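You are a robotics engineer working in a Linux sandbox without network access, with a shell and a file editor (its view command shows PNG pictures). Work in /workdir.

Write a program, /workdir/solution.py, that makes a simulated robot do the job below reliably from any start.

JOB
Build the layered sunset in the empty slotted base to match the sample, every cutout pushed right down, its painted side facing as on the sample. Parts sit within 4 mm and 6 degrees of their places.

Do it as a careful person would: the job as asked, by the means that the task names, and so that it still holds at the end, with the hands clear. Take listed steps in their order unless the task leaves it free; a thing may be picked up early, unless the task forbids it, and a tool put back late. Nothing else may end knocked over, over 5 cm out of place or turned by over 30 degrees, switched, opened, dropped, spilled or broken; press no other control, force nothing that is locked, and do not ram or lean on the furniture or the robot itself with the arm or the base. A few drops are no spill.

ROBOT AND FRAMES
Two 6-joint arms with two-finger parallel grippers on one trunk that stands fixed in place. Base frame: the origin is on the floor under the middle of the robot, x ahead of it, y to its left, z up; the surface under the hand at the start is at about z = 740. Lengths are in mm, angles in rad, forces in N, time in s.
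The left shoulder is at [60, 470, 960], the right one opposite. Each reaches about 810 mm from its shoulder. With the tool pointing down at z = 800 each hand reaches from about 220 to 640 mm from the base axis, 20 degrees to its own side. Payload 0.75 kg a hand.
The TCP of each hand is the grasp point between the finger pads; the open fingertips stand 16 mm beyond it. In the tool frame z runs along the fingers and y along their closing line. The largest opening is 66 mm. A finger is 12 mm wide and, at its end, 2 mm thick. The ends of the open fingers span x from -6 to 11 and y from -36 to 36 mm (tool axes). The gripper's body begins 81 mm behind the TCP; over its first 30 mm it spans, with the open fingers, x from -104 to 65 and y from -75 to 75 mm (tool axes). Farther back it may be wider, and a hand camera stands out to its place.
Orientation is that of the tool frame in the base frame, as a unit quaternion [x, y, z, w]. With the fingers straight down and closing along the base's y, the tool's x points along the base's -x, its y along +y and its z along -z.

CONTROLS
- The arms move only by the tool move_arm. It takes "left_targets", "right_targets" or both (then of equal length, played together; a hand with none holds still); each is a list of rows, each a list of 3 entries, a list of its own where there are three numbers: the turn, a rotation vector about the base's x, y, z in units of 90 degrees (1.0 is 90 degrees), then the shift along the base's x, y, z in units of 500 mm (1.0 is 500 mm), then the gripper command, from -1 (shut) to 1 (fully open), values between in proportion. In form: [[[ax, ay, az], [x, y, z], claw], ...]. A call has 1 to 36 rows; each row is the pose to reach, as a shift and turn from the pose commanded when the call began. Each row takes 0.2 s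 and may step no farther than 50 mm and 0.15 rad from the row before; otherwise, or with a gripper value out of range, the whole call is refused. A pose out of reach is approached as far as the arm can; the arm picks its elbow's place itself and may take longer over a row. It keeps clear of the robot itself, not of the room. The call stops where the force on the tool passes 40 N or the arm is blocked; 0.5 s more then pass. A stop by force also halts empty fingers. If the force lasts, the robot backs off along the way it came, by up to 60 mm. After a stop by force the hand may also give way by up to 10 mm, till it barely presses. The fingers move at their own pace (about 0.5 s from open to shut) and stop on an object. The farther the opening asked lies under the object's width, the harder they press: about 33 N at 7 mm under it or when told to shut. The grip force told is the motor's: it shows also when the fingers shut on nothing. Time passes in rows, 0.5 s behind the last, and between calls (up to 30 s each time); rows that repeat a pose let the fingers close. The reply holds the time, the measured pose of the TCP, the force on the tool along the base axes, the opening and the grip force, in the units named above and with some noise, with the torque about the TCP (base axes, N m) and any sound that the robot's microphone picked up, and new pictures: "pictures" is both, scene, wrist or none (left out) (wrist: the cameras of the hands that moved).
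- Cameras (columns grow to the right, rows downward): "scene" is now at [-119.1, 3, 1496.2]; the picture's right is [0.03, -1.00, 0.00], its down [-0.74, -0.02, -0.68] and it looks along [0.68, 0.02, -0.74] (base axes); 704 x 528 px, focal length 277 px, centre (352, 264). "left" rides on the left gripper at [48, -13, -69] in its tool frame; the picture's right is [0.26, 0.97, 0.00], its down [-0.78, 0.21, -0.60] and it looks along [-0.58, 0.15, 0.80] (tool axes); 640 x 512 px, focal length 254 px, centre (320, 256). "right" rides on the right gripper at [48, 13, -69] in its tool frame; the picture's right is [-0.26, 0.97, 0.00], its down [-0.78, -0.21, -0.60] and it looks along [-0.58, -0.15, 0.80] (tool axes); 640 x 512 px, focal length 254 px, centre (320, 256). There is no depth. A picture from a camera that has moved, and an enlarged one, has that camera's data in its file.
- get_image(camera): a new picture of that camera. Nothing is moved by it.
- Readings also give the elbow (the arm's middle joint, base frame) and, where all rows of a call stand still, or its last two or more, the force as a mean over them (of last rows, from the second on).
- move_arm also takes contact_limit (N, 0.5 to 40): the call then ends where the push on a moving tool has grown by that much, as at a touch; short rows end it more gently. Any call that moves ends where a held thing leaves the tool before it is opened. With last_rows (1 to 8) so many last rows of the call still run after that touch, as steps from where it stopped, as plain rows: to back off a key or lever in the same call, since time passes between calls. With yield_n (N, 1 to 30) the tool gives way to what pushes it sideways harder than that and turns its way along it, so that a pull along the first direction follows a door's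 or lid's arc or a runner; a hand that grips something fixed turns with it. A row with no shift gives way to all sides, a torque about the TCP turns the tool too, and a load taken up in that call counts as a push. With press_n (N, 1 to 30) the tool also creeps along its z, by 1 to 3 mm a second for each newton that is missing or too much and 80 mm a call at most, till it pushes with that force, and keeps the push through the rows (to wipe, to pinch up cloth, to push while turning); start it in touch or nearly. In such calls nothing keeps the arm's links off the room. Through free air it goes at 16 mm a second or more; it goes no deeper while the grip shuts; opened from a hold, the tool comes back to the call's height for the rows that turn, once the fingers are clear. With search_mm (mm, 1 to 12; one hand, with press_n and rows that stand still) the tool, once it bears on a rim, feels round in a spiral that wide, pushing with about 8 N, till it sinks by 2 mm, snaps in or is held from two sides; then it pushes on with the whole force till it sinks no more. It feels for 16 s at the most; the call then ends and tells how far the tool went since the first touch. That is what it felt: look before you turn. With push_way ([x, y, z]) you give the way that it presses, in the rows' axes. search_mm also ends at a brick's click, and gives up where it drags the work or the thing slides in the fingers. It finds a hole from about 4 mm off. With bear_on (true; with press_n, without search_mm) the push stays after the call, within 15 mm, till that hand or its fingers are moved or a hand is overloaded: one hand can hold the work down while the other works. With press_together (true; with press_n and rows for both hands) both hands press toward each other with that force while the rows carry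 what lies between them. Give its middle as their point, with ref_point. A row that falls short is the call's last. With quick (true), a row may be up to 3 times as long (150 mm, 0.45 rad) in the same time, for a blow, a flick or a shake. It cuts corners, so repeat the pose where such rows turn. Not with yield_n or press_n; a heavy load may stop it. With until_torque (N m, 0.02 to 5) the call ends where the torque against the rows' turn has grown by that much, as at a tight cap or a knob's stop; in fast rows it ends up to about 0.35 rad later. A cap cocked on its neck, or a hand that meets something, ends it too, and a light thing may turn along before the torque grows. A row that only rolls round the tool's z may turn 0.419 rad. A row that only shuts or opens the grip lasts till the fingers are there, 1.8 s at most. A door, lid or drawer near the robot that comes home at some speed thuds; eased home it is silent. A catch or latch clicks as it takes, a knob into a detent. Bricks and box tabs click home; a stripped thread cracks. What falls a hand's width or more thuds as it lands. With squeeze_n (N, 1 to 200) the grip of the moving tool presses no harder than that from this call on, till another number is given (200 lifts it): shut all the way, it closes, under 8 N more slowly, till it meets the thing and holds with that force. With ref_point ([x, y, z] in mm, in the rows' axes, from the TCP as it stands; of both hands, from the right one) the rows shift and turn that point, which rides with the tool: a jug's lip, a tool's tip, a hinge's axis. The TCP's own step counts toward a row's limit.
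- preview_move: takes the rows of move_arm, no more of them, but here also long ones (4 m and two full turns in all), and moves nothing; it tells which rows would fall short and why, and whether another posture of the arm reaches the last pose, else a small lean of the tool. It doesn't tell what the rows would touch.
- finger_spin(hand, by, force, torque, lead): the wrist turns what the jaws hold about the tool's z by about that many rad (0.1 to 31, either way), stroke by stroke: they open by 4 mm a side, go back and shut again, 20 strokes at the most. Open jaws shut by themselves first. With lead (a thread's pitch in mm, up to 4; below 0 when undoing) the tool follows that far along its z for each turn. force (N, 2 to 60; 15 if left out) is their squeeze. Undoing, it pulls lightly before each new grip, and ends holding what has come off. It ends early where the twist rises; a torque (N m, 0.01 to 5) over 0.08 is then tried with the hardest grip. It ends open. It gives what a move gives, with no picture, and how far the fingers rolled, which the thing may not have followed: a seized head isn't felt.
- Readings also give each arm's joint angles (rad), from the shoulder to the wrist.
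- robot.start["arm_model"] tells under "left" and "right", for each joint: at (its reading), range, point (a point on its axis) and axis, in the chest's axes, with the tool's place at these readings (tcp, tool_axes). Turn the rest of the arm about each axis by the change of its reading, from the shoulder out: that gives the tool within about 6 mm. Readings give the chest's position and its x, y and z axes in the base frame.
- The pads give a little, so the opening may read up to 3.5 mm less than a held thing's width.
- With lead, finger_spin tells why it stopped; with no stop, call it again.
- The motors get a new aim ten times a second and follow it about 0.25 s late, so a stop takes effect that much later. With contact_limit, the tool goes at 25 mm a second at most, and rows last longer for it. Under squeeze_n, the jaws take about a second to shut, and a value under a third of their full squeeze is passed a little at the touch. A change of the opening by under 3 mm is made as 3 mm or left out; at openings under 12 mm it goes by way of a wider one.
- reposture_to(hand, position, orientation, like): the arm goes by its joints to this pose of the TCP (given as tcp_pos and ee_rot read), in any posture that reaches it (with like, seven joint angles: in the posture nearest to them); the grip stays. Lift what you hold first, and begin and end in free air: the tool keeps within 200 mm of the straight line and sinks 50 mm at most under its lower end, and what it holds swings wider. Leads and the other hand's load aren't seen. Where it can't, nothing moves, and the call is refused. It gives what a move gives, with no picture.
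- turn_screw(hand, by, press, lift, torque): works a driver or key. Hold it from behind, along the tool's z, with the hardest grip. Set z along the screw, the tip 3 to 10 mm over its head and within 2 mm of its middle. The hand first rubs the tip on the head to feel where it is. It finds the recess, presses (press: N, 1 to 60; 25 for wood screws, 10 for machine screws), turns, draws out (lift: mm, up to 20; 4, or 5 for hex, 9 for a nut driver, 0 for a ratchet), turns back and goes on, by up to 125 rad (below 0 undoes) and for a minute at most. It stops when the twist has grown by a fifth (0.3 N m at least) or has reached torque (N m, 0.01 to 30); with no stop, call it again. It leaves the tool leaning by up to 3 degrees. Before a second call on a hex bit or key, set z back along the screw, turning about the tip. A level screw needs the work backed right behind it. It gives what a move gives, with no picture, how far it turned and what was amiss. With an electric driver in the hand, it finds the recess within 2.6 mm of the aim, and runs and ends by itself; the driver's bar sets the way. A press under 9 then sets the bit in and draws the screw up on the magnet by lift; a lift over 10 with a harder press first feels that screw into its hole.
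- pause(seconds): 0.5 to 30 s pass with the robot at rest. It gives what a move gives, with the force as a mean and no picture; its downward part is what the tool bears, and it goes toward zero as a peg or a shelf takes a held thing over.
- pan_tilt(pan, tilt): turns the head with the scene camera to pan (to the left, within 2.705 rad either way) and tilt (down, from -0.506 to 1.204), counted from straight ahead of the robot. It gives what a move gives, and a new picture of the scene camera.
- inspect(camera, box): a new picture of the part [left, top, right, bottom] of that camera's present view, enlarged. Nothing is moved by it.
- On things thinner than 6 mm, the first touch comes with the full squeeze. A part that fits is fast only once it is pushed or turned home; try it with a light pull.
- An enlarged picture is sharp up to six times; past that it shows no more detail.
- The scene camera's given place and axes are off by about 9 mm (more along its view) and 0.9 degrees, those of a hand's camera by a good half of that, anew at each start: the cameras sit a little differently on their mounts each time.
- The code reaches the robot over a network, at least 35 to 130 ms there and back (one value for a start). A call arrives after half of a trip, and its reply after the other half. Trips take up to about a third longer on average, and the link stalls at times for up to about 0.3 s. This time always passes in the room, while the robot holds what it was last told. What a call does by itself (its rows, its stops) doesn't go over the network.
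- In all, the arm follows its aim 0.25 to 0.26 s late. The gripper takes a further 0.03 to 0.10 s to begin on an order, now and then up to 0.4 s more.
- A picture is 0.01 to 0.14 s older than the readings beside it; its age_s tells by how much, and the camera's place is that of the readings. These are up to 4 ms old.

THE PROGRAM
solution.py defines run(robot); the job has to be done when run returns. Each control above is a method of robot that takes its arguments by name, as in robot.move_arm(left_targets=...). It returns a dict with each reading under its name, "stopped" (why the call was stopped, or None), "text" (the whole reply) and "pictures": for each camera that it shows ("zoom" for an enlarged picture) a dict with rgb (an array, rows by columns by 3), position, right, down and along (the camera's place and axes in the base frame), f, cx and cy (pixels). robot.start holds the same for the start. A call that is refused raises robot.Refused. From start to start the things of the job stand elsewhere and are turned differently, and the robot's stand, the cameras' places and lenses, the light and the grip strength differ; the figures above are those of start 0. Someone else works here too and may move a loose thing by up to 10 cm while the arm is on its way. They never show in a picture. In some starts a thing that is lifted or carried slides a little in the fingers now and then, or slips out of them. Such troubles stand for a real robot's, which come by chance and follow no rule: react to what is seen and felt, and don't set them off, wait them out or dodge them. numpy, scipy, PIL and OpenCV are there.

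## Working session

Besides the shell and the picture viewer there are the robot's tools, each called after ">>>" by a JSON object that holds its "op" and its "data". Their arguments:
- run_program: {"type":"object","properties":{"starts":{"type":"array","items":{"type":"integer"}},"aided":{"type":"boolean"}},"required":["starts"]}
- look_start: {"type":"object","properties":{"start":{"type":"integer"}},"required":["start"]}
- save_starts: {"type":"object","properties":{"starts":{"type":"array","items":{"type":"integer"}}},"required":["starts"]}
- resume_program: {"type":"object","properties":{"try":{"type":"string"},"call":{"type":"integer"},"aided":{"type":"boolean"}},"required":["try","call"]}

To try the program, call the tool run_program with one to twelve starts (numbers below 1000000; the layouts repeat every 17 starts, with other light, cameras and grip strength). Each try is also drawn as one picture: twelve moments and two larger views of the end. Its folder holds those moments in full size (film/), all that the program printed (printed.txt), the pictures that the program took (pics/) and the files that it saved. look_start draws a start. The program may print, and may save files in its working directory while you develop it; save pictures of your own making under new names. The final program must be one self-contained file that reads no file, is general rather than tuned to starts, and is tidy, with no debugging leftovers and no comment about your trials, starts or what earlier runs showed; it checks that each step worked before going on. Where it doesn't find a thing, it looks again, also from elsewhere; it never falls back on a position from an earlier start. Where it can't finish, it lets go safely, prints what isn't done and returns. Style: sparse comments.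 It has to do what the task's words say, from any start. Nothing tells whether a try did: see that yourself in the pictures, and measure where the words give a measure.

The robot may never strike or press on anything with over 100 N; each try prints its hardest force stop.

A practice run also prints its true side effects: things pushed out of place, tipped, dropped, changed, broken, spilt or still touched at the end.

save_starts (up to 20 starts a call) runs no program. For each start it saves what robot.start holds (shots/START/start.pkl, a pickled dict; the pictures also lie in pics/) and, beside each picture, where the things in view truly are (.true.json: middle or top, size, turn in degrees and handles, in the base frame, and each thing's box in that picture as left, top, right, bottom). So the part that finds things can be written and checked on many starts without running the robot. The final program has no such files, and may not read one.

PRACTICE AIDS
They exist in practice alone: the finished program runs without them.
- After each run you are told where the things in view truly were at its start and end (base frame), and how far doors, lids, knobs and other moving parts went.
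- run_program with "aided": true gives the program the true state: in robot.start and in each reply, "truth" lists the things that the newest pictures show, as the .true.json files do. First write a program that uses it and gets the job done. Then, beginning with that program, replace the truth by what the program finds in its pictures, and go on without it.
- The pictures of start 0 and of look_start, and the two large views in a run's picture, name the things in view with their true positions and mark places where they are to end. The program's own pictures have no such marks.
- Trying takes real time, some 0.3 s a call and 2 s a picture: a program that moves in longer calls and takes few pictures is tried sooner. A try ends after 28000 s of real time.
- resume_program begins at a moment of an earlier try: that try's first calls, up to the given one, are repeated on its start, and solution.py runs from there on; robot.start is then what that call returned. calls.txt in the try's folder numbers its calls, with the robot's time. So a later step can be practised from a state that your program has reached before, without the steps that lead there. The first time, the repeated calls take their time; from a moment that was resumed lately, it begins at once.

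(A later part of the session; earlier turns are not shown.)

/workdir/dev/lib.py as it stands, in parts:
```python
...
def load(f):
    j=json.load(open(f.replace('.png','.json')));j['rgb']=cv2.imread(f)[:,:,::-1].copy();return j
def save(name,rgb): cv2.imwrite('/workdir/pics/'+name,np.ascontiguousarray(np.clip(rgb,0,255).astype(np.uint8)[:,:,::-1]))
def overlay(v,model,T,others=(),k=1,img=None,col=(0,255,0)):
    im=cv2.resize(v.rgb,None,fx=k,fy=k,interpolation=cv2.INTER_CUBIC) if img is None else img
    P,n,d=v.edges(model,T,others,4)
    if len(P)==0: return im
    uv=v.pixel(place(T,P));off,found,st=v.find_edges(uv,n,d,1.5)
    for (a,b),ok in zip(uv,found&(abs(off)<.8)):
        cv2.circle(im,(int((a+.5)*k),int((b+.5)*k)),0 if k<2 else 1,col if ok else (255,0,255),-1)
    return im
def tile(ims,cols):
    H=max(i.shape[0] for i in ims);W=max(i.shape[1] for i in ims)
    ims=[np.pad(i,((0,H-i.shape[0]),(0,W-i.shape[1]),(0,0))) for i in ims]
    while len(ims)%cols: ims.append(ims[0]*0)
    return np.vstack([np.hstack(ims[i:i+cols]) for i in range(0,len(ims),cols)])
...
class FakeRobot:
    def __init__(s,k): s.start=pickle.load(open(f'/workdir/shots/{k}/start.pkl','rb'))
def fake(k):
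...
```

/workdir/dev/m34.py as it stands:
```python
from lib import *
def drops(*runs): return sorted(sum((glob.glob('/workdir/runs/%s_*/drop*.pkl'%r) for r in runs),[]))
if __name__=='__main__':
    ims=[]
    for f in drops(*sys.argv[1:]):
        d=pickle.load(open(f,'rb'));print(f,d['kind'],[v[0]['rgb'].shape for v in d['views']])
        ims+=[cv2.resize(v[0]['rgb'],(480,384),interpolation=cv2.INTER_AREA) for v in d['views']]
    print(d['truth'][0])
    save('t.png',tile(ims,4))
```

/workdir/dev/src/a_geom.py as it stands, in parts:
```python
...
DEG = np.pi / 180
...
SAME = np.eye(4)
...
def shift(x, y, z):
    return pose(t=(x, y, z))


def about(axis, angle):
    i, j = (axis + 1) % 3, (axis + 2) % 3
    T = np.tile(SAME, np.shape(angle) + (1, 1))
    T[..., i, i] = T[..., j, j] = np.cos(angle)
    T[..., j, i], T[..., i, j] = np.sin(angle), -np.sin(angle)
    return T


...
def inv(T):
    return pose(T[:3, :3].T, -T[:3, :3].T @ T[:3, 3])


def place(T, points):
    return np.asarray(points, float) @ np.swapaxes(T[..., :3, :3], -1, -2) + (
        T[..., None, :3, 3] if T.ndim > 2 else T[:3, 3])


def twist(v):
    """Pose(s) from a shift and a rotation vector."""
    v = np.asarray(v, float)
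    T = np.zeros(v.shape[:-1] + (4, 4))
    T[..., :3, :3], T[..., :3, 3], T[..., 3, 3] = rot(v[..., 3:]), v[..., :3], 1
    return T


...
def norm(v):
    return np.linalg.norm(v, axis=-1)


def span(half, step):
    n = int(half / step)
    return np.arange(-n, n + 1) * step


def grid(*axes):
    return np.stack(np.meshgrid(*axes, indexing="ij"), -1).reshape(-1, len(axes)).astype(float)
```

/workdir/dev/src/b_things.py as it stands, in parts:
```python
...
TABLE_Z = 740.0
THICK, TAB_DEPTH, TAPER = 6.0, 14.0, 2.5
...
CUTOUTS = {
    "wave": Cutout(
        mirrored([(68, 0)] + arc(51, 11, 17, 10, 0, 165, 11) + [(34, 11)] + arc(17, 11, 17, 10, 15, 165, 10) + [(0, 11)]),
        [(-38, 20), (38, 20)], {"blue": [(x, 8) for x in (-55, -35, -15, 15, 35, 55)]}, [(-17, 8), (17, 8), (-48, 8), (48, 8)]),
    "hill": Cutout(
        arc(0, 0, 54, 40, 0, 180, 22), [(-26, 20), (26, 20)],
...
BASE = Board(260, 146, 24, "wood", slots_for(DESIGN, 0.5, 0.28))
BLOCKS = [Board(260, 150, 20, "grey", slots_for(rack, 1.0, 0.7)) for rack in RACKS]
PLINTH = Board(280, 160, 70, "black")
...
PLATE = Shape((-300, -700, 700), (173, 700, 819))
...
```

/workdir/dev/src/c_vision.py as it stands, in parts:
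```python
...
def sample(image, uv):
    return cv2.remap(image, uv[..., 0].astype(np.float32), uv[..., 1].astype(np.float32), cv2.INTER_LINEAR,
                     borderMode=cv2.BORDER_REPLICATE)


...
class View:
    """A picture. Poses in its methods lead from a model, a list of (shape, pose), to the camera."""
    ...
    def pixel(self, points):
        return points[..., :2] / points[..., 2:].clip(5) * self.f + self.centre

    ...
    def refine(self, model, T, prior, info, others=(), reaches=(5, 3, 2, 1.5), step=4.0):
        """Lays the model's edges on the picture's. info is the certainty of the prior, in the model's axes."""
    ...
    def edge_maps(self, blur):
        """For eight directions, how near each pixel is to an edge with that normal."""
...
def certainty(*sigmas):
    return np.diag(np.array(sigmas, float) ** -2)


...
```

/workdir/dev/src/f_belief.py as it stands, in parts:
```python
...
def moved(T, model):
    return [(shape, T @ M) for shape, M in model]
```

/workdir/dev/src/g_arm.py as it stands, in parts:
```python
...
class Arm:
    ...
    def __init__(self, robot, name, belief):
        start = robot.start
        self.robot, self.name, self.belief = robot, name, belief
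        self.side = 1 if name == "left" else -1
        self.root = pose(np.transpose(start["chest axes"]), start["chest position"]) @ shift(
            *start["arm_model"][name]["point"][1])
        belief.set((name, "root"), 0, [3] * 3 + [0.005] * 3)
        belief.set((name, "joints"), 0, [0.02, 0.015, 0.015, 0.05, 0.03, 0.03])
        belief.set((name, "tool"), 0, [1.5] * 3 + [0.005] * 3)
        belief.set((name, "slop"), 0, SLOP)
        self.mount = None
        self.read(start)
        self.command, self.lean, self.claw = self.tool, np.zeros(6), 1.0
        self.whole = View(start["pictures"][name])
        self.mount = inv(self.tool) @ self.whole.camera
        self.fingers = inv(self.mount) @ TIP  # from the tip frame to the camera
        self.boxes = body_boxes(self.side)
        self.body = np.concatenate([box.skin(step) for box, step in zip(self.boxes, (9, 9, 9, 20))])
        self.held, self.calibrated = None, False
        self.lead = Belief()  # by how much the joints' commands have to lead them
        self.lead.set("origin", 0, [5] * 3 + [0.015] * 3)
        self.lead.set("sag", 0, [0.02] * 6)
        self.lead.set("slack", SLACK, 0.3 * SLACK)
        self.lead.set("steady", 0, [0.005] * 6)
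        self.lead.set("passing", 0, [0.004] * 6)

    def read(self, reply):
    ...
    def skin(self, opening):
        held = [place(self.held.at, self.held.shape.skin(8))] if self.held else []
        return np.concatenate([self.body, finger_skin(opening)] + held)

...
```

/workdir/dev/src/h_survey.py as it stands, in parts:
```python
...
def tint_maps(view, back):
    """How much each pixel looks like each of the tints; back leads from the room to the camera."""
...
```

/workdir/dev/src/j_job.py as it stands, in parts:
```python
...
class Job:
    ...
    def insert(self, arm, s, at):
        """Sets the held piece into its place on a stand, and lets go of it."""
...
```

>>> {"op": "run_program", "data": {"starts": [3,4,5,6,7,8,10,11], "aided": true}}

```text
start 3: the program ran to its end; ended at 426 s after 155 calls; force stops 0; side effects: none; picture: runs/035_start3/film.png
truly, at the start (base frame, mm): slotted base middle [376.0, -63.0, 752.0], turned -167.0 degrees; sky panel middle [432.0, 195.0, 828.0], turned -113.0 degrees; lighthouse cutout middle [418.0, 304.0, 793.0], turned -113.0 degrees; cloud cutout middle [385.0, 226.0, 804.0], turned -113.0 degrees; tall pine cutout middle [348.0, 138.0, 791.0], turned -113.0 degrees; hill cutout middle [352.0, 289.0, 773.0], turned -113.0 degrees; short pine cutout middle [300.0, 164.0, 779.0], turned -113.0 degrees; mountain cutout middle [456.0, -336.0, 788.0], turned -94.0 degrees; sun cutout middle [407.0, -242.0, 804.0], turned -94.0 degrees; sailboat cutout middle [401.0, -332.0, 788.0], turned -94.0 degrees; cloud cutout middle [395.0, -422.0, 804.0], turned -94.0 degrees; wave cutout middle [346.0, -328.0, 763.0], turned -94.0 degrees; drying block middle [381.0, 217.0, 750.0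], turned -113.0 degrees; drying block middle [401.0, -332.0, 750.0], turned -94.0 degrees; glued sunset sample middle [706.0, -57.0, 862.0], turned -84.0 degrees
truly, at the end (base frame, mm): slotted base middle [349.0, -21.0, 752.0], turned 176.0 degrees; sky panel middle [432.0, 196.0, 828.0], turned -113.0 degrees; lighthouse cutout middle [418.0, 305.0, 793.0], turned -113.0 degrees; cloud cutout middle [385.0, 226.0, 804.0], turned -113.0 degrees; tall pine cutout middle [451.0, 28.0, 795.0], turned 176.0 degrees; hill cutout middle [417.0, 2.0, 777.0], turned 176.0 degrees; short pine cutout middle [399.0, 31.0, 783.0], turned 176.0 degrees; mountain cutout middle [345.0, -55.0, 806.0], turned -173.0 degrees; sun cutout middle [406.0, -243.0, 804.0], turned -94.0 degrees; sailboat cutout middle [369.0, -106.0, 762.0], turned -166.0 degrees; cloud cutout middle [414.0, -56.0, 808.0], turned 176.0 degrees; wave cutout middle [348.0, -330.0, 763.0], turned -92.0 degrees; drying block middle [400.0, -332.0, 750.0], turned -94.0 degrees

start 4: the program ran to its end; ended at 533 s after 196 calls; force stops 0; side effects: none; picture: runs/035_start4/film.png
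truly, at the start (base frame, mm): slotted base middle [336.0, 46.0, 752.0], turned -179.0 degrees; sky panel middle [479.0, 273.0, 828.0], turned -107.0 degrees; lighthouse cutout middle [455.0, 381.0, 793.0], turned -107.0 degrees; cloud cutout middle [430.0, 299.0, 804.0], turned -107.0 degrees; tall pine cutout middle [401.0, 209.0, 791.0], turned -107.0 degrees; hill cutout middle [391.0, 359.0, 773.0], turned -107.0 degrees; short pine cutout middle [350.0, 230.0, 779.0], turned -107.0 degrees; mountain cutout middle [422.0, -211.0, 788.0], turned -73.0 degrees; sun cutout middle [343.0, -141.0, 804.0], turned -73.0 degrees; sailboat cutout middle [369.0, -227.0, 788.0], turned -73.0 degrees; cloud cutout middle [396.0, -313.0, 804.0], turned -73.0 degrees; wave cutout middle [317.0, -243.0, 763.0], turned -73.0 degrees; drying block middle [427.0, 290.0, 750.0], turned -107.0 degrees; drying block middle [369.0, -227.0, 750.0], turned -73.0 degrees; glued sunset sample middle [639.0, -31.0, 862.0], turned -92.0 degrees
truly, at the end (base frame, mm): slotted base middle [320.0, -2.0, 752.0], turned -177.0 degrees; sky panel middle [329.0, 93.0, 792.0], turned 178.0 degrees; lighthouse cutout middle [226.0, 22.0, 797.0], turned -177.0 degrees; cloud cutout middle [253.0, -33.0, 808.0], turned -177.0 degrees; tall pine cutout middle [401.0, 210.0, 791.0], turned -107.0 degrees; hill cutout middle [384.0, 30.0, 777.0], turned -177.0 degrees; short pine cutout middle [362.0, 55.0, 783.0], turned -177.0 degrees; mountain cutout middle [382.0, -119.0, 766.0], turned -118.0 degrees; sun cutout middle [247.0, -43.0, 774.0], turned -124.0 degrees; sailboat cutout middle [292.0, 25.0, 792.0], turned -177.0 degrees; cloud cutout middle [389.0, -26.0, 808.0], turned -177.0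 degrees; wave cutout middle [264.0, 52.0, 767.0], turned -177.0 degrees; drying block middle [427.0, 291.0, 750.0], turned -107.0 degrees; drying block middle [367.0, -228.0, 750.0], turned -73.0 degrees

start 5: the program ran to its end; ended at 484 s after 180 calls; force stops 0; side effects: bay boat on the floor; picture: runs/035_start5/film.png
truly, at the start (base frame, mm): slotted base middle [516.0, 55.0, 752.0], turned -174.0 degrees; sky panel middle [490.0, 334.0, 828.0], turned -108.0 degrees; lighthouse cutout middle [467.0, 441.0, 793.0], turned -108.0 degrees; cloud cutout middle [441.0, 361.0, 804.0], turned -108.0 degrees; tall pine cutout middle [411.0, 270.0, 791.0], turned -108.0 degrees; hill cutout middle [402.0, 420.0, 773.0], turned -108.0 degrees; short pine cutout middle [361.0, 292.0, 779.0], turned -108.0 degrees; mountain cutout middle [437.0, -255.0, 788.0], turned -56.0 degrees; sun cutout middle [341.0, -211.0, 804.0], turned -56.0 degrees; sailboat cutout middle [391.0, -286.0, 788.0], turned -56.0 degrees; cloud cutout middle [442.0, -360.0, 804.0], turned -56.0 degrees; wave cutout middle [346.0, -317.0, 763.0], turned -56.0 degrees; drying block middle [438.0, 351.0, 750.0], turned -108.0 degrees; drying block middle [391.0, -286.0, 750.0], turned -56.0 degrees
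truly, at the end (base frame, mm): slotted base middle [345.0, 16.0, 752.0], turned -170.0 degrees; sky panel middle [490.0, 334.0, 828.0], turned -108.0 degrees; lighthouse cutout middle [466.0, 441.0, 793.0], turned -108.0 degrees; cloud cutout middle [286.0, -41.0, 815.0], turned -170.0 degrees; tall pine cutout middle [411.0, 270.0, 791.0], turned -108.0 degrees; hill cutout middle [404.0, 56.0, 777.0], turned -170.0 degrees; short pine cutout middle [380.0, 80.0, 783.0], turned -169.0 degrees; mountain cutout middle [345.0, 16.0, 792.0], turned -170.0 degrees; sun cutout middle [416.0, -153.0, 755.0], turned -168.0 degrees; cloud cutout middle [417.0, 0.0, 808.0], turned -170.0 degrees; wave cutout middle [283.0, 62.0, 767.0], turned -170.0 degrees; drying block middle [437.0, 351.0, 750.0], turned -108.0 degrees; drying block middle [389.0, -287.0, 750.0], turned -56.0 degrees

start 6: the program ran to its end; ended at 627 s after 248 calls; force stops 0; side effects: none; picture: runs/035_start6/film.png
truly, at the start (base frame, mm): slotted base middle [455.0, 82.0, 752.0], turned -5.0 degrees; sky panel middle [587.0, 320.0, 828.0], turned -95.0 degrees; lighthouse cutout middle [540.0, 419.0, 793.0], turned -95.0 degrees; cloud cutout middle [533.0, 335.0, 804.0], turned -95.0 degrees; tall pine cutout middle [524.0, 240.0, 791.0], turned -95.0 degrees; hill cutout middle [482.0, 384.0, 773.0], turned -95.0 degrees; short pine cutout middle [470.0, 250.0, 779.0], turned -95.0 degrees; mountain cutout middle [459.0, -192.0, 788.0], turned -94.0 degrees; sun cutout middle [410.0, -98.0, 804.0], turned -94.0 degrees; sailboat cutout middle [404.0, -188.0, 788.0], turned -94.0 degrees; cloud cutout middle [398.0, -278.0, 804.0], turned -94.0 degrees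; wave cutout middle [349.0, -185.0, 763.0], turned -94.0 degrees; drying block middle [532.0, 325.0, 750.0], turned -95.0 degrees; drying block middle [404.0, -188.0, 750.0], turned -94.0 degrees
truly, at the end (base frame, mm): slotted base middle [400.0, 19.0, 752.0], turned -4.0 degrees; sky panel middle [404.0, 75.0, 832.0], turned -4.0 degrees; lighthouse cutout middle [489.0, -15.0, 797.0], turned -4.0 degrees; cloud cutout middle [470.0, 42.0, 808.0], turned -4.0 degrees; tall pine cutout middle [214.0, 10.0, 49.0], turned -133.0 degrees; hill cutout middle [599.0, -12.0, 767.0], turned -56.0 degrees; short pine cutout middle [350.0, -33.0, 783.0], turned -3.0 degrees; mountain cutout middle [400.0, 19.0, 792.0], turned -4.0 degrees; sun cutout middle [372.0, -43.0, 767.0], turned 144.0 degrees; sailboat cutout middle [424.0, -11.0, 792.0], turned -4.0 degrees; cloud cutout middle [334.0, 52.0, 808.0], turned -5.0 degrees; wave cutout middle [448.0, -40.0, 771.0], turned -4.0 degrees

start 7: the program ran to its end; ended at 396 s after 139 calls; force stops 0; side effects: none; picture: runs/035_start7/film.png
truly, at the start (base frame, mm): slotted base middle [398.0, 38.0, 752.0], turned -126.0 degrees; sky panel middle [380.0, 405.0, 828.0], turned -78.0 degrees; lighthouse cutout middle [306.0, 486.0, 793.0], turned -78.0 degrees; cloud cutout middle [324.0, 403.0, 804.0], turned -78.0 degrees; tall pine cutout middle [345.0, 310.0, 791.0], turned -78.0 degrees; hill cutout middle [261.0, 436.0, 773.0], turned -78.0 degrees; short pine cutout middle [290.0, 304.0, 779.0], turned -78.0 degrees; mountain cutout middle [399.0, -259.0, 788.0], turned -64.0 degrees; sun cutout middle [310.0, -202.0, 804.0], turned -64.0 degrees; sailboat cutout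 middle [350.0, -283.0, 788.0], turned -64.0 degrees; cloud cutout middle [389.0, -364.0, 804.0], turned -64.0 degrees; wave cutout middle [300.0, -307.0, 763.0], turned -64.0 degrees; drying block middle [327.0, 394.0, 750.0], turned -78.0 degrees; drying block middle [350.0, -283.0, 750.0], turned -64.0 degrees; glued sunset sample middle [687.0, 39.0, 862.0], turned -83.0 degrees
truly, at the end (base frame, mm): slotted base middle [316.0, 41.0, 752.0], turned -103.0 degrees; sky panel middle [380.0, 405.0, 828.0], turned -78.0 degrees; lighthouse cutout middle [306.0, 487.0, 793.0], turned -78.0 degrees; cloud cutout middle [359.0, 101.0, 808.0], turned -103.0 degrees; tall pine cutout middle [345.0, 311.0, 791.0], turned -78.0 degrees; hill cutout middle [304.0, 112.0, 777.0], turned -103.0 degrees; short pine cutout middle [240.0, 263.0, 743.0], turned 132.0 degrees; mountain cutout middle [302.0, 44.0, 799.0], turned -103.0 degrees; sun cutout middle [310.0, -202.0, 804.0], turned -64.0 degrees; sailboat cutout middle [349.0, -283.0, 788.0], turned -64.0 degrees; cloud cutout middle [389.0, -364.0, 804.0], turned -64.0 degrees; wave cutout middle [249.0, 3.0, 767.0], turned -103.0 degrees; drying block middle [327.0, 394.0, 750.0], turned -78.0 degrees; drying block middle [349.0, -283.0, 750.0], turned -64.0 degrees
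Looking again: the base is not where it was

start 8: the program ran to its end; ended at 443 s after 157 calls; force stops 0; side effects: none; picture: runs/035_start8/film.png
truly, at the start (base frame, mm): slotted base middle [529.0, -12.0, 752.0], turned 92.0 degrees; sky panel middle [561.0, 302.0, 828.0], turned -87.0 degrees; lighthouse cutout middle [502.0, 394.0, 793.0], turned -87.0 degrees; cloud cutout middle [506.0, 309.0, 804.0], turned -87.0 degrees; tall pine cutout middle [510.0, 214.0, 791.0], turned -87.0 degrees; hill cutout middle [449.0, 352.0, 773.0], turned -87.0 degrees; short pine cutout middle [455.0, 217.0, 779.0], turned -87.0 degrees; mountain cutout middle [467.0, -337.0, 788.0], turned -73.0 degrees; sun cutout middle [387.0, -267.0, 804.0], turned -73.0 degrees; sailboat cutout middle [414.0, -353.0, 788.0], turned -73.0 degrees; cloud cutout middle [441.0, -439.0, 804.0], turned -73.0 degrees; wave cutout middle [362.0, -370.0, 763.0], turned -73.0 degrees; drying block middle [506.0, 299.0, 750.0], turned -87.0 degrees; glued sunset sample middle [713.0, 64.0, 862.0], turned -92.0 degrees; drying block middle [414.0, -353.0, 750.0], turned -73.0 degrees
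truly, at the end (base frame, mm): slotted base middle [275.0, 51.0, 752.0], turned 94.0 degrees; sky panel middle [560.0, 303.0, 828.0], turned -87.0 degrees; lighthouse cutout middle [376.0, 308.0, 743.0], turned -166.0 degrees; cloud cutout middle [243.0, 117.0, 808.0], turned 94.0 degrees; tall pine cutout middle [509.0, 215.0, 791.0], turned -88.0 degrees; hill cutout middle [308.0, -12.0, 777.0], turned 94.0 degrees; short pine cutout middle [334.0, 9.0, 783.0], turned 94.0 degrees; mountain cutout middle [449.0, -39.0, 743.0], turned 52.0 degrees; sun cutout middle [451.0, -172.0, 743.0], turned -67.0 degrees; sailboat cutout middle [414.0, -353.0, 788.0], turned -72.0 degrees; cloud cutout middle [441.0, -439.0, 804.0], turned -72.0 degrees; wave cutout middle [361.0, -370.0, 763.0], turned -72.0 degrees; drying block middle [414.0, -353.0, 750.0], turned -72.0 degrees
Looking again: the base is not where it was

start 10: the program ran to its end; ended at 581 s after 244 calls; force stops 0; side effects: none; picture: runs/035_start10/film.png
truly, at the start (base frame, mm): slotted base middle [427.0, -1.0, 752.0], turned -37.0 degrees; sky panel middle [341.0, 320.0, 828.0], turned -95.0 degrees; lighthouse cutout middle [294.0, 419.0, 793.0], turned -95.0 degrees; cloud cutout middle [287.0, 335.0, 804.0], turned -95.0 degrees; tall pine cutout middle [279.0, 240.0, 791.0], turned -95.0 degrees; hill cutout middle [236.0, 384.0, 773.0], turned -95.0 degrees; short pine cutout middle [225.0, 250.0, 779.0], turned -95.0 degrees; mountain cutout middle [437.0, -347.0, 788.0], turned -110.0 degrees; sun cutout middle [416.0, -244.0, 804.0], turned -110.0 degrees; sailboat cutout middle [385.0, -328.0, 788.0], turned -110.0 degrees; cloud cutout middle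 [355.0, -413.0, 804.0], turned -110.0 degrees; wave cutout middle [334.0, -310.0, 763.0], turned -110.0 degrees; drying block middle [286.0, 325.0, 750.0], turned -95.0 degrees; drying block middle [385.0, -328.0, 750.0], turned -110.0 degrees
truly, at the end (base frame, mm): slotted base middle [306.0, -47.0, 752.0], turned -67.0 degrees; sky panel middle [345.0, 158.0, 766.0], turned -86.0 degrees; lighthouse cutout middle [317.0, -142.0, 797.0], turned -67.0 degrees; cloud cutout middle [305.0, 27.0, 808.0], turned -67.0 degrees; tall pine cutout middle [294.0, 205.0, 786.0], turned -144.0 degrees; hill cutout middle [254.0, 3.0, 777.0], turned -67.0 degrees; short pine cutout middle [237.0, -27.0, 783.0], turned -67.0 degrees; mountain cutout middle [306.0, -47.0, 792.0], turned -67.0 degrees; sun cutout middle [332.0, -36.0, 808.0], turned -67.0 degrees; sailboat cutout middle [290.0, -82.0, 792.0], turned -67.0 degrees; cloud cutout middle [359.0, -98.0, 808.0], turned -67.0 degrees; wave cutout middle [275.0, -116.0, 767.0], turned -67.0 degrees; drying block middle [282.0, 326.0, 750.0], turned -95.0 degrees; drying block middle [384.0, -329.0, 750.0], turned -110.0 degrees

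start 11: the program ran to its end; ended at 484 s after 174 calls; force stops 0; side effects: none; picture: runs/035_start11/film.png
truly, at the start (base frame, mm): slotted base middle [369.0, 66.0, 752.0], turned 90.0 degrees; sky panel middle [421.0, 416.0, 828.0], turned -84.0 degrees; lighthouse cutout middle [356.0, 505.0, 793.0], turned -84.0 degrees; cloud cutout middle [365.0, 421.0, 804.0], turned -84.0 degrees; tall pine cutout middle [375.0, 326.0, 791.0], turned -84.0 degrees; hill cutout middle [306.0, 460.0, 773.0], turned -84.0 degrees; short pine cutout middle [319.0, 325.0, 779.0], turned -84.0 degrees; mountain cutout middle [537.0, -248.0, 788.0], turned -109.0 degrees; sun cutout middle [515.0, -145.0, 804.0], turned -109.0 degrees; sailboat cutout middle [485.0, -230.0, 788.0], turned -109.0 degrees; cloud cutout middle [456.0, -315.0, 804.0], turned -109.0 degrees; wave cutout middle [434.0, -211.0, 763.0], turned -109.0 degrees; drying block middle [366.0, 411.0, 750.0], turned -84.0 degrees; drying block middle [485.0, -230.0, 750.0], turned -109.0 degrees; glued sunset sample middle [593.0, 166.0, 862.0], turned -70.0 degrees
truly, at the end (base frame, mm): slotted base middle [268.0, -40.0, 752.0], turned 93.0 degrees; sky panel middle [420.0, 417.0, 828.0], turned -84.0 degrees; lighthouse cutout middle [390.0, 511.0, 806.0], turned -79.0 degrees; cloud cutout middle [237.0, 27.0, 808.0], turned 93.0 degrees; tall pine cutout middle [329.0, -135.0, 795.0], turned 93.0 degrees; hill cutout middle [299.0, -104.0, 777.0], turned 93.0 degrees; short pine cutout middle [465.0, 129.0, 743.0], turned 107.0 degrees; mountain cutout middle [536.0, -248.0, 788.0], turned -109.0 degrees; sun cutout middle [514.0, -145.0, 804.0], turned -109.0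 degrees; sailboat cutout middle [416.0, -64.0, 743.0], turned 51.0 degrees; cloud cutout middle [455.0, -315.0, 804.0], turned -109.0 degrees; wave cutout middle [322.0, 15.0, 767.0], turned 93.0 degrees; drying block middle [365.0, 411.0, 750.0], turned -84.0 degrees
```

```bash
cd /workdir/dev; cat > m35.py <<'E'
from m34 import *
ims=[]
for f in drops(*sys.argv[1:]):
    d=pickle.load(open(f,'rb'))
    im=cv2.resize(d['views'][0][0]['rgb'],(400,300),interpolation=cv2.INTER_AREA);cv2.putText(im,f.split('start')[1][:-4]+' '+d['kind'],(5,290),0,.6,(255,0,0),2);ims.append(im)
save('t.png',tile(ims,5))
E
python3 m35.py 035
```

```text
(no output)
```

View /workdir/pics/t.png

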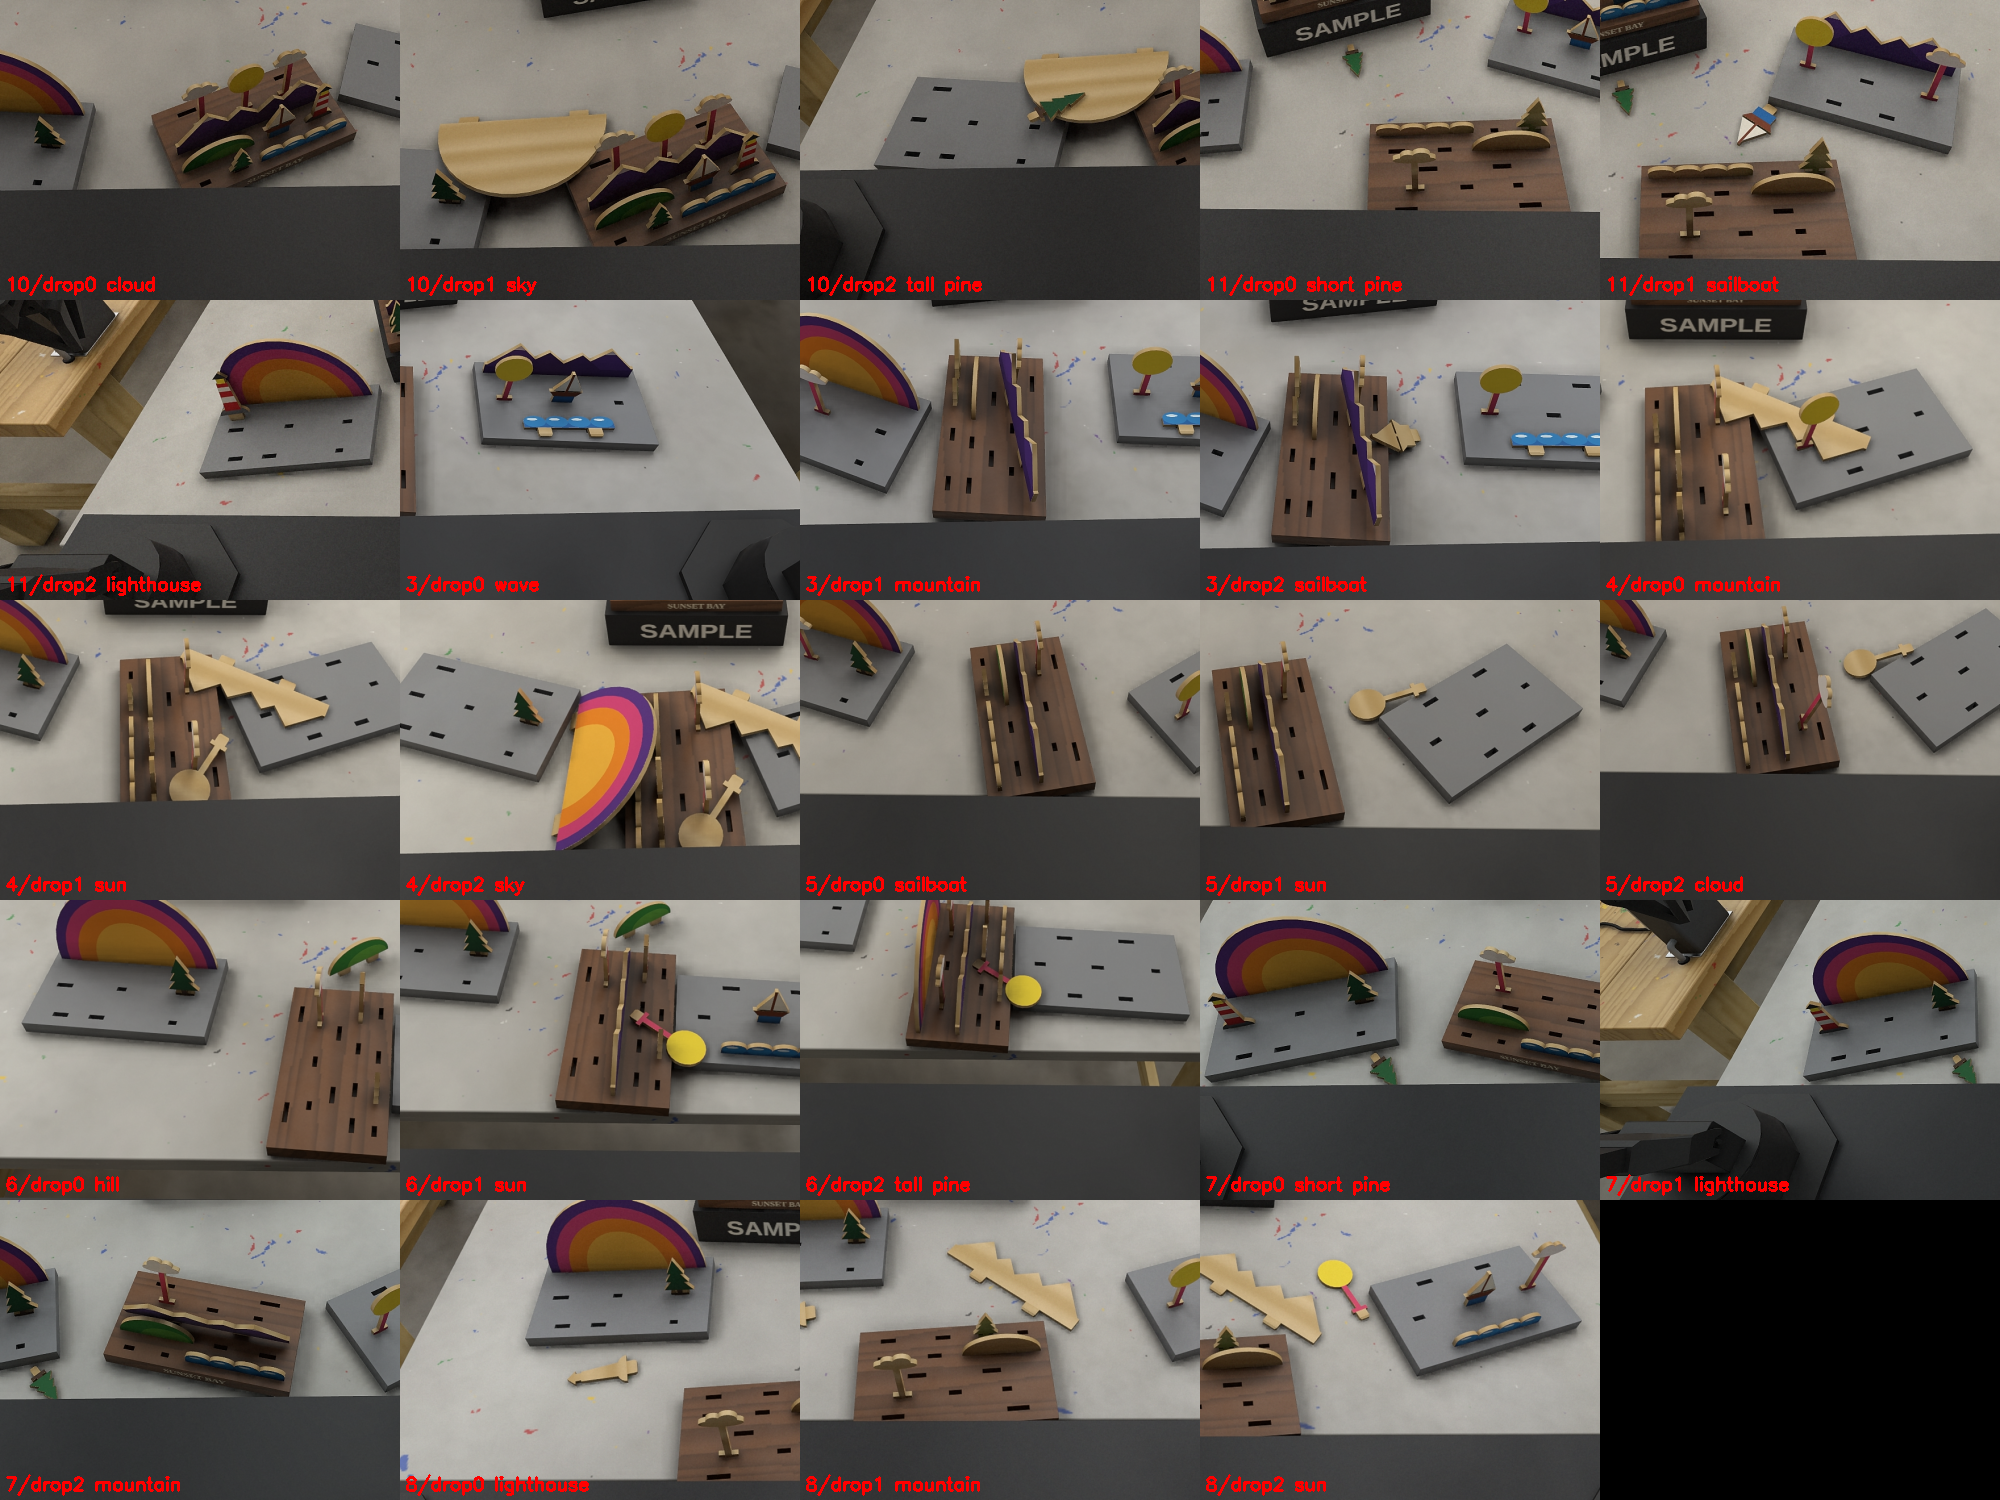

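```bash
cd /workdir/dev; cat > l1.py <<'E'
# ---------------------------------------------------------------- finding a cutout that has fallen

FLIP = about(2, np.pi)


def unexplained(view, back, items):
    """The view with the known things blanked out: of boards only the edges, as the cutout may lie on one."""
    rest = copy.copy(view)
    rest.free, rest.maps = view.free.copy(), {}
    for shape, T in items:
        if isinstance(shape, Cutout):
            faces = [np.insert(shape.outline, 1, y, axis=1) for y in (-3, -1, 1, 3)]
            lines = [view.pixel(place(back @ T, face)) for face in faces if place(back @ T, face)[:, 2].min() > 20]
        else:
            lines = []
            boxes = [(0, 0, *shape.high[:2])] + list(shape.slots) if isinstance(shape, Board) else []
            for x, y, a, b in boxes:
                face = place(back @ T, [(x - a, y - b, 0), (x + a, y - b, 0), (x + a, y + b, 0), (x - a, y + b, 0)])
                if face[:, 2].min() > 20:
                    cv2.polylines(rest.free, [view.pixel(face).round().astype(np.int32)], True, 0, 5)
        for line in lines:
            cv2.fillPoly(rest.free, [line.round().astype(np.int32)], 0)
            cv2.polylines(rest.free, [line.round().astype(np.int32)], True, 0, 5)
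    return rest


def outline_match(sights, ring, poses, blur):
    """For each pose, the length in mm of the ring that lies on edges in the views, less some for what does not."""
    total, ring = np.zeros(len(poses)), np.c_[ring, np.ones(len(ring))].T.astype(np.float32)
    for view, back in sights:
        scale = view.f / norm(place(back, poses[:, :3, 3].mean(0)))
        maps = view.edge_maps(int(np.clip(round(blur * scale), 2, 16)))
        rows, cols = maps.shape[1:]
        K = np.array([[view.f, 0, view.centre[0] + 1.5], [0, view.f, view.centre[1] + 1.5], [0, 0, 1]]) @ back[:3]
        for k in range(0, len(poses), 1000):
            u, v, w = np.moveaxis((K @ poses[k:k + 1000]).astype(np.float32) @ ring, 1, 0)
            u, v = (p / w.clip(5) for p in (u, v))
            du, dv = u[:, 1::2] - u[:, ::2], v[:, 1::2] - v[:, ::2]
            u, v = u[:, ::2] + du / 2, v[:, ::2] + dv / 2
            layer = (np.arctan2(du, -dv) * np.float32(8 / np.pi) + 16.5).astype(np.int32) & 7
            cell = (layer * rows + v.clip(0, rows - 1).astype(np.int32)) * cols + u.clip(0, cols - 1).astype(np.int32)
            total[k:k + 1000] += ((maps.ravel()[cell] - 0.12) * np.sqrt(du * du + dv * dv)).sum(1) / scale
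    return total


def pieces_of(outline, count):
    """The ends of about so many short stretches of an outline."""
    a, b = outline, np.roll(outline, -1, 0)
    step = norm(b - a).sum() / count
    along = np.r_[0, np.cumsum(norm(b - a))]
    t = np.repeat(np.arange(count + 1), 2)[1:-1] * step
    closed = np.r_[a, a[:1]]
    return np.c_[np.interp(t, along, closed[:, 0]), 0 * t, np.interp(t, along, closed[:, 1])]


def seek(shape, sights, point, radius):
    rng, n = np.random.default_rng(0), 300000
    middle = shift(*(shape.low + shape.high) / 2)
    size = norm(shape.high - shape.low) / 2
    rings = [place(inv(middle), pieces_of(shape.outline, count)) for count in (32, 100)]
    tilt = np.choose(rng.integers(0, 3, n), [np.zeros(n), rng.uniform(0, np.pi / 4, n), rng.uniform(0, np.pi / 2, n)])
    poses = (about(2, rng.uniform(0, 7, n)) @ about(0, tilt + np.pi / 2 + np.pi * rng.integers(0, 2, n))
             @ about(1, rng.uniform(0, 7, n)))
    poses[:, :2, 3] = point[:2] + rng.normal(size=(n, 2)) * radius / 2
    poses[:, 2, 3] = TABLE_Z + THICK / 2 + 22 * rng.integers(0, 2, n) - (poses[:, 2, :3] @ rings[0][::2].T).min(1)
    scores = outline_match(sights, rings[0], poses, size / 6)
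    for keep, blur in ((3000, size / 6), (1000, size / 8), (400, size / 12), (200, size / 18), (100, 3), (60, 2), (30, 2), (30, 2)):
        poses = poses[np.argsort(-scores)[:keep]]
        for _ in range(2):
            moves = rng.normal(size=(keep, 24, 6)) * blur * np.repeat([1, 1.5 / size], 3) * rng.uniform(0, 1, (keep, 24, 1))
            moves[:, 0] = 0
            near = (poses[:, None] @ twist(moves.reshape(-1, 6)).reshape(keep, 24, 4, 4)).reshape(-1, 4, 4)
            low = (near[:, 2, :3] @ rings[0][::2].T).min(1) + near[:, 2, 3]
            near[:, 2, 3] += (TABLE_Z - 2 - low).clip(0)
            scores = outline_match(sights, rings[keep < 1000], near, blur).reshape(keep, 24)
            poses, scores = near[np.arange(keep) * 24 + scores.argmax(1)], scores.max(1)
    order=np.argsort(-scores)
    return poses[order] @ inv(middle), scores[order]
E
cat > m36.py <<'E'
from m34 import *
import copy
exec(open('l1.py').read())
SH={**CUTOUTS,'BASE':BASE,'B0':BLOCKS[0],'B1':BLOCKS[1],'PLINTH':PLINTH,'PLATE':PLATE}
def get(f):
    d=pickle.load(open(f,'rb'));d['items']=[(SH[n],T) for n,T in d['items']];S=[]
    for p,back in d['views']:
        v=View(p);v.free=p['free'];S.append((v,back))
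    d['sights']=S;d['shape']=CUTOUTS[d['kind']];d['name']=f.split('/')[-2][:3]+'_'+f.split('start')[1][:-4]
    return d
def crop(v,back,shape,T,items,n=160):
    im=overlay(v,[(shape,SAME)],back@T,moved(inv(T),items));uv=v.pixel(place(back@T,shape.skin(8)));c=(uv.min(0)+uv.max(0))/2;r=max((uv.max(0)-uv.min(0)).max()*.6,40)
    return cv2.warpAffine(im,np.array([[n/2/r,0,n/2-c[0]*n/2/r],[0,n/2/r,n/2-c[1]*n/2/r]]),(n,n),flags=cv2.INTER_CUBIC)
if __name__=='__main__':
    ims=[]
    for f in drops(*sys.argv[1].split(','))[int(sys.argv[2])::int(sys.argv[3])]:
        d=get(f);t=time.time();sh=d['shape']
        S=[(unexplained(v,b,d['items']),b) for v,b in d['sights'][:3]]
        P,sc=seek(sh,S,d['spot'],200);T=P[0];c=place(T,(sh.low+sh.high)/2)
        tr=sorted([(norm(np.array(x['centre'])-c),x['tilt'],x['centre']) for x in d['truth'] if d['kind'].split()[-1] in x['name']])[:1]
        fits=[v.refine([(sh,SAME)],b@T,b@T,certainty(3,3,3,.05,.05,.05),moved(inv(T),d['items'])) for v,b in d['sights']]
        print('%-14s %-10s %.0fs score %5.0f per %.2f'%(d['name'],d['kind'],time.time()-t,sc[0],sc[0]/len(sh.edges)),c.round(),'tilt %.0f'%(np.arccos(T[2,2])/DEG),[('%.0f'%a,b) for a,b,_ in tr],' '.join('%.2f/%d'%(x.share,x.count) for x in fits),'from %.0f'%norm(c[:2]-d['spot'][:2]),flush=True)
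        ims+=[crop(v,b,sh,T,d['items']) for v,b in d['sights'][:3]]
    save('t%s.png'%sys.argv[2],tile(ims,9))
E
export OMP_NUM_THREADS=1; (python3 m36.py 034,035 0 2 > a.txt & python3 m36.py 034,035 1 2 > b.txt; wait); cat a.txt b.txt
```

```text
034_0/drop0    lighthouse 4s score   363 per 0.45 [427. 507. 792.] tilt 81 [('74', 105)] 0.58/64 0.59/77 0.00/0 0.40/23 from 180
034_1/drop0    short pine 3s score   223 per 0.30 [389. 408. 752.] tilt 87 [('121', 0)] 0.71/65 0.26/21 0.00/0 0.43/18 from 219
034_2/drop1    cloud      3s score   473 per 0.46 [ 524. -538.  754.] tilt 83 [('174', 6)] 0.69/90 0.61/83 0.22/15 0.06/2 from 166
035_10/drop1   sky        4s score   684 per 0.23 [341. 160. 768.] tilt 75 [('6', 74)] 0.93/262 0.95/125 1.00/102 0.89/197 from 121
035_11/drop0   short pine 3s score   273 per 0.36 [439. 206. 803.] tilt 67 [('101', 90)] 0.72/57 0.76/74 0.00/0 0.32/12 from 200
035_11/drop2   lighthouse 3s score   309 per 0.38 [227. 685. 750.] tilt 96 [('245', 18)] 0.73/59 0.63/71 0.00/0 0.51/22 from 226
035_3/drop1    mountain   4s score   466 per 0.25 [341. -54. 801.] tilt 4 [('6', 7)] 0.51/117 0.48/88 0.63/125 0.53/102 from 32
035_4/drop0    mountain   4s score   715 per 0.39 [ 380. -116.  768.] tilt 91 [('4', 89)] 0.84/211 0.91/172 0.80/184 0.84/138 from 9
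035_4/drop2    sky        5s score   676 per 0.22 [325.  99. 796.] tilt 51 [('9', 52)] 0.49/134 0.93/152 0.93/146 0.62/106 from 59
035_5/drop1    sun        5s score   361 per 0.39 [ 413. -156.  758.] tilt 100 [('5', 101)] 0.93/128 0.91/92 0.94/102 0.84/70 from 59
035_6/drop0    hill       3s score   306 per 0.36 [434. 275. 761.] tilt 145 [('331', 0)] 0.37/49 0.28/31 0.61/43 0.10/7 from 107
035_6/drop2    tall pine  3s score   255 per 0.27 [433. 218. 756.] tilt 112 [('266', 0)] 0.52/36 0.59/32 0.00/0 0.39/22 from 288
035_7/drop1    lighthouse 4s score   255 per 0.32 [295. 782. 790.] tilt 99 [('296', 0)] 0.65/71 0.45/37 0.00/0 0.26/9 from 296
035_8/drop0    lighthouse 3s score   360 per 0.45 [376. 310. 746.] tilt 90 [('4', 90)] 0.93/128 0.96/96 0.97/88 0.89/72 from 68
035_8/drop2    sun        3s score   453 per 0.49 [ 452. -170.  747.] tilt 89 [('4', 90)] 0.95/126 0.92/82 0.94/92 0.95/105 from 86
034_0/drop1    sailboat   3s score   331 per 0.35 [ 486. -640.  757.] tilt 74 [('295', 22)] 0.66/61 0.70/72 0.33/14 0.00/0 from 285
034_2/drop0    short pine 3s score   236 per 0.31 [381. 431. 757.] tilt 98 [('92', 0)] 0.73/57 0.28/19 0.71/65 0.65/28 from 104
035_10/drop0   cloud      4s score   340 per 0.33 [181. -75. 815.] tilt 97 [('161', 0)] 0.38/53 0.13/10 0.12/18 0.00/0 from 158
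035_10/drop2   tall pine  3s score   254 per 0.27 [291. 208. 789.] tilt 98 [('5', 99)] 0.87/120 0.79/81 0.75/82 0.92/97 from 40
035_11/drop1   sailboat   3s score   334 per 0.35 [414. -69. 746.] tilt 88 [('6', 90)] 0.94/105 0.79/74 0.81/69 0.85/70 from 44
035_3/drop0    wave       3s score   470 per 0.44 [ 351. -332.  765.] tilt 86 [('3', 90)] 0.94/153 0.82/109 0.62/68 0.81/105 from 6
035_3/drop2    sailboat   3s score   349 per 0.37 [ 372. -109.  765.] tilt 65 [('5', 63)] 0.93/106 0.77/85 0.92/77 0.93/111 from 19
035_4/drop1    sun        4s score   441 per 0.48 [243. -41. 778.] tilt 96 [('6', 96)] 0.77/101 0.77/98 0.82/120 0.94/77 from 76
035_5/drop0    sailboat   3s score   335 per 0.36 [ 189. -112.  801.] tilt 27 [] 0.62/61 0.00/0 0.25/23 0.36/36 from 194
035_5/drop2    cloud      4s score   303 per 0.30 [286.  85. 769.] tilt 85 [('134', 19)] 0.33/40 0.40/51 0.46/42 0.33/28 from 112
035_6/drop1    sun        3s score   348 per 0.38 [439. 251. 758.] tilt 82 [('303', 94)] 0.42/47 0.82/93 0.00/0 0.33/21 from 224
035_7/drop0    short pine 3s score   212 per 0.28 [260. 310. 753.] tilt 80 [('52', 90)] 0.56/48 0.49/40 0.57/23 0.24/15 from 112
035_7/drop2    mountain   4s score   593 per 0.32 [303.  43. 801.] tilt 30 [('2', 22)] 0.58/137 0.94/206 0.60/116 0.94/140 from 15
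035_8/drop1    mountain   4s score   876 per 0.48 [451. -37. 746.] tilt 89 [('4', 90)] 0.97/249 0.73/149 0.93/200 0.94/135 from 107
```

```bash
cd /workdir/dev; cat > m37.py <<'E'
from m36 import *
def table_top(view, back):
    cells = grid(np.arange(0, 1200, 5), span(900, 5), [TABLE_Z])
    white = sample(tint_maps(view, back)[0], view.pixel(place(back, cells)).reshape(240, -1, 2) + 1) > 0.25
    white = cv2.morphologyEx(white.astype(np.uint8), cv2.MORPH_OPEN, np.ones((5, 5)))
    parts = cv2.connectedComponents(white)[1]
    middle = np.bincount(parts[60:130, 90:270].ravel())[1:]
    main = np.isin(parts, 1 + np.flatnonzero(middle > 100)).astype(np.uint8)
    return cv2.fillConvexPoly(main.copy(), cv2.convexHull(cv2.findNonZero(main)), 1), white
ims=[]
for k in range(17):
    s=pickle.load(open(f'/workdir/shots/{k}/start.pkl','rb'));v=View(s['pictures']['scene']);back=inv(v.camera)
    m,w=table_top(v,back);cells = grid(np.arange(0, 1200, 5), span(900, 5), [TABLE_Z])
    im=sample(v.rgb,v.pixel(place(back, cells)).reshape(240, -1, 2));im[m-cv2.erode(m,np.ones((3,3)))>0]=(255,0,0);ims.append(im[::-1,::-1])
save('t.png',tile(ims,5))
# colours of the pieces' backs
for f in drops('035'):
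    d=get(f)
E
python3 m37.py
```

```text
(no output)
```

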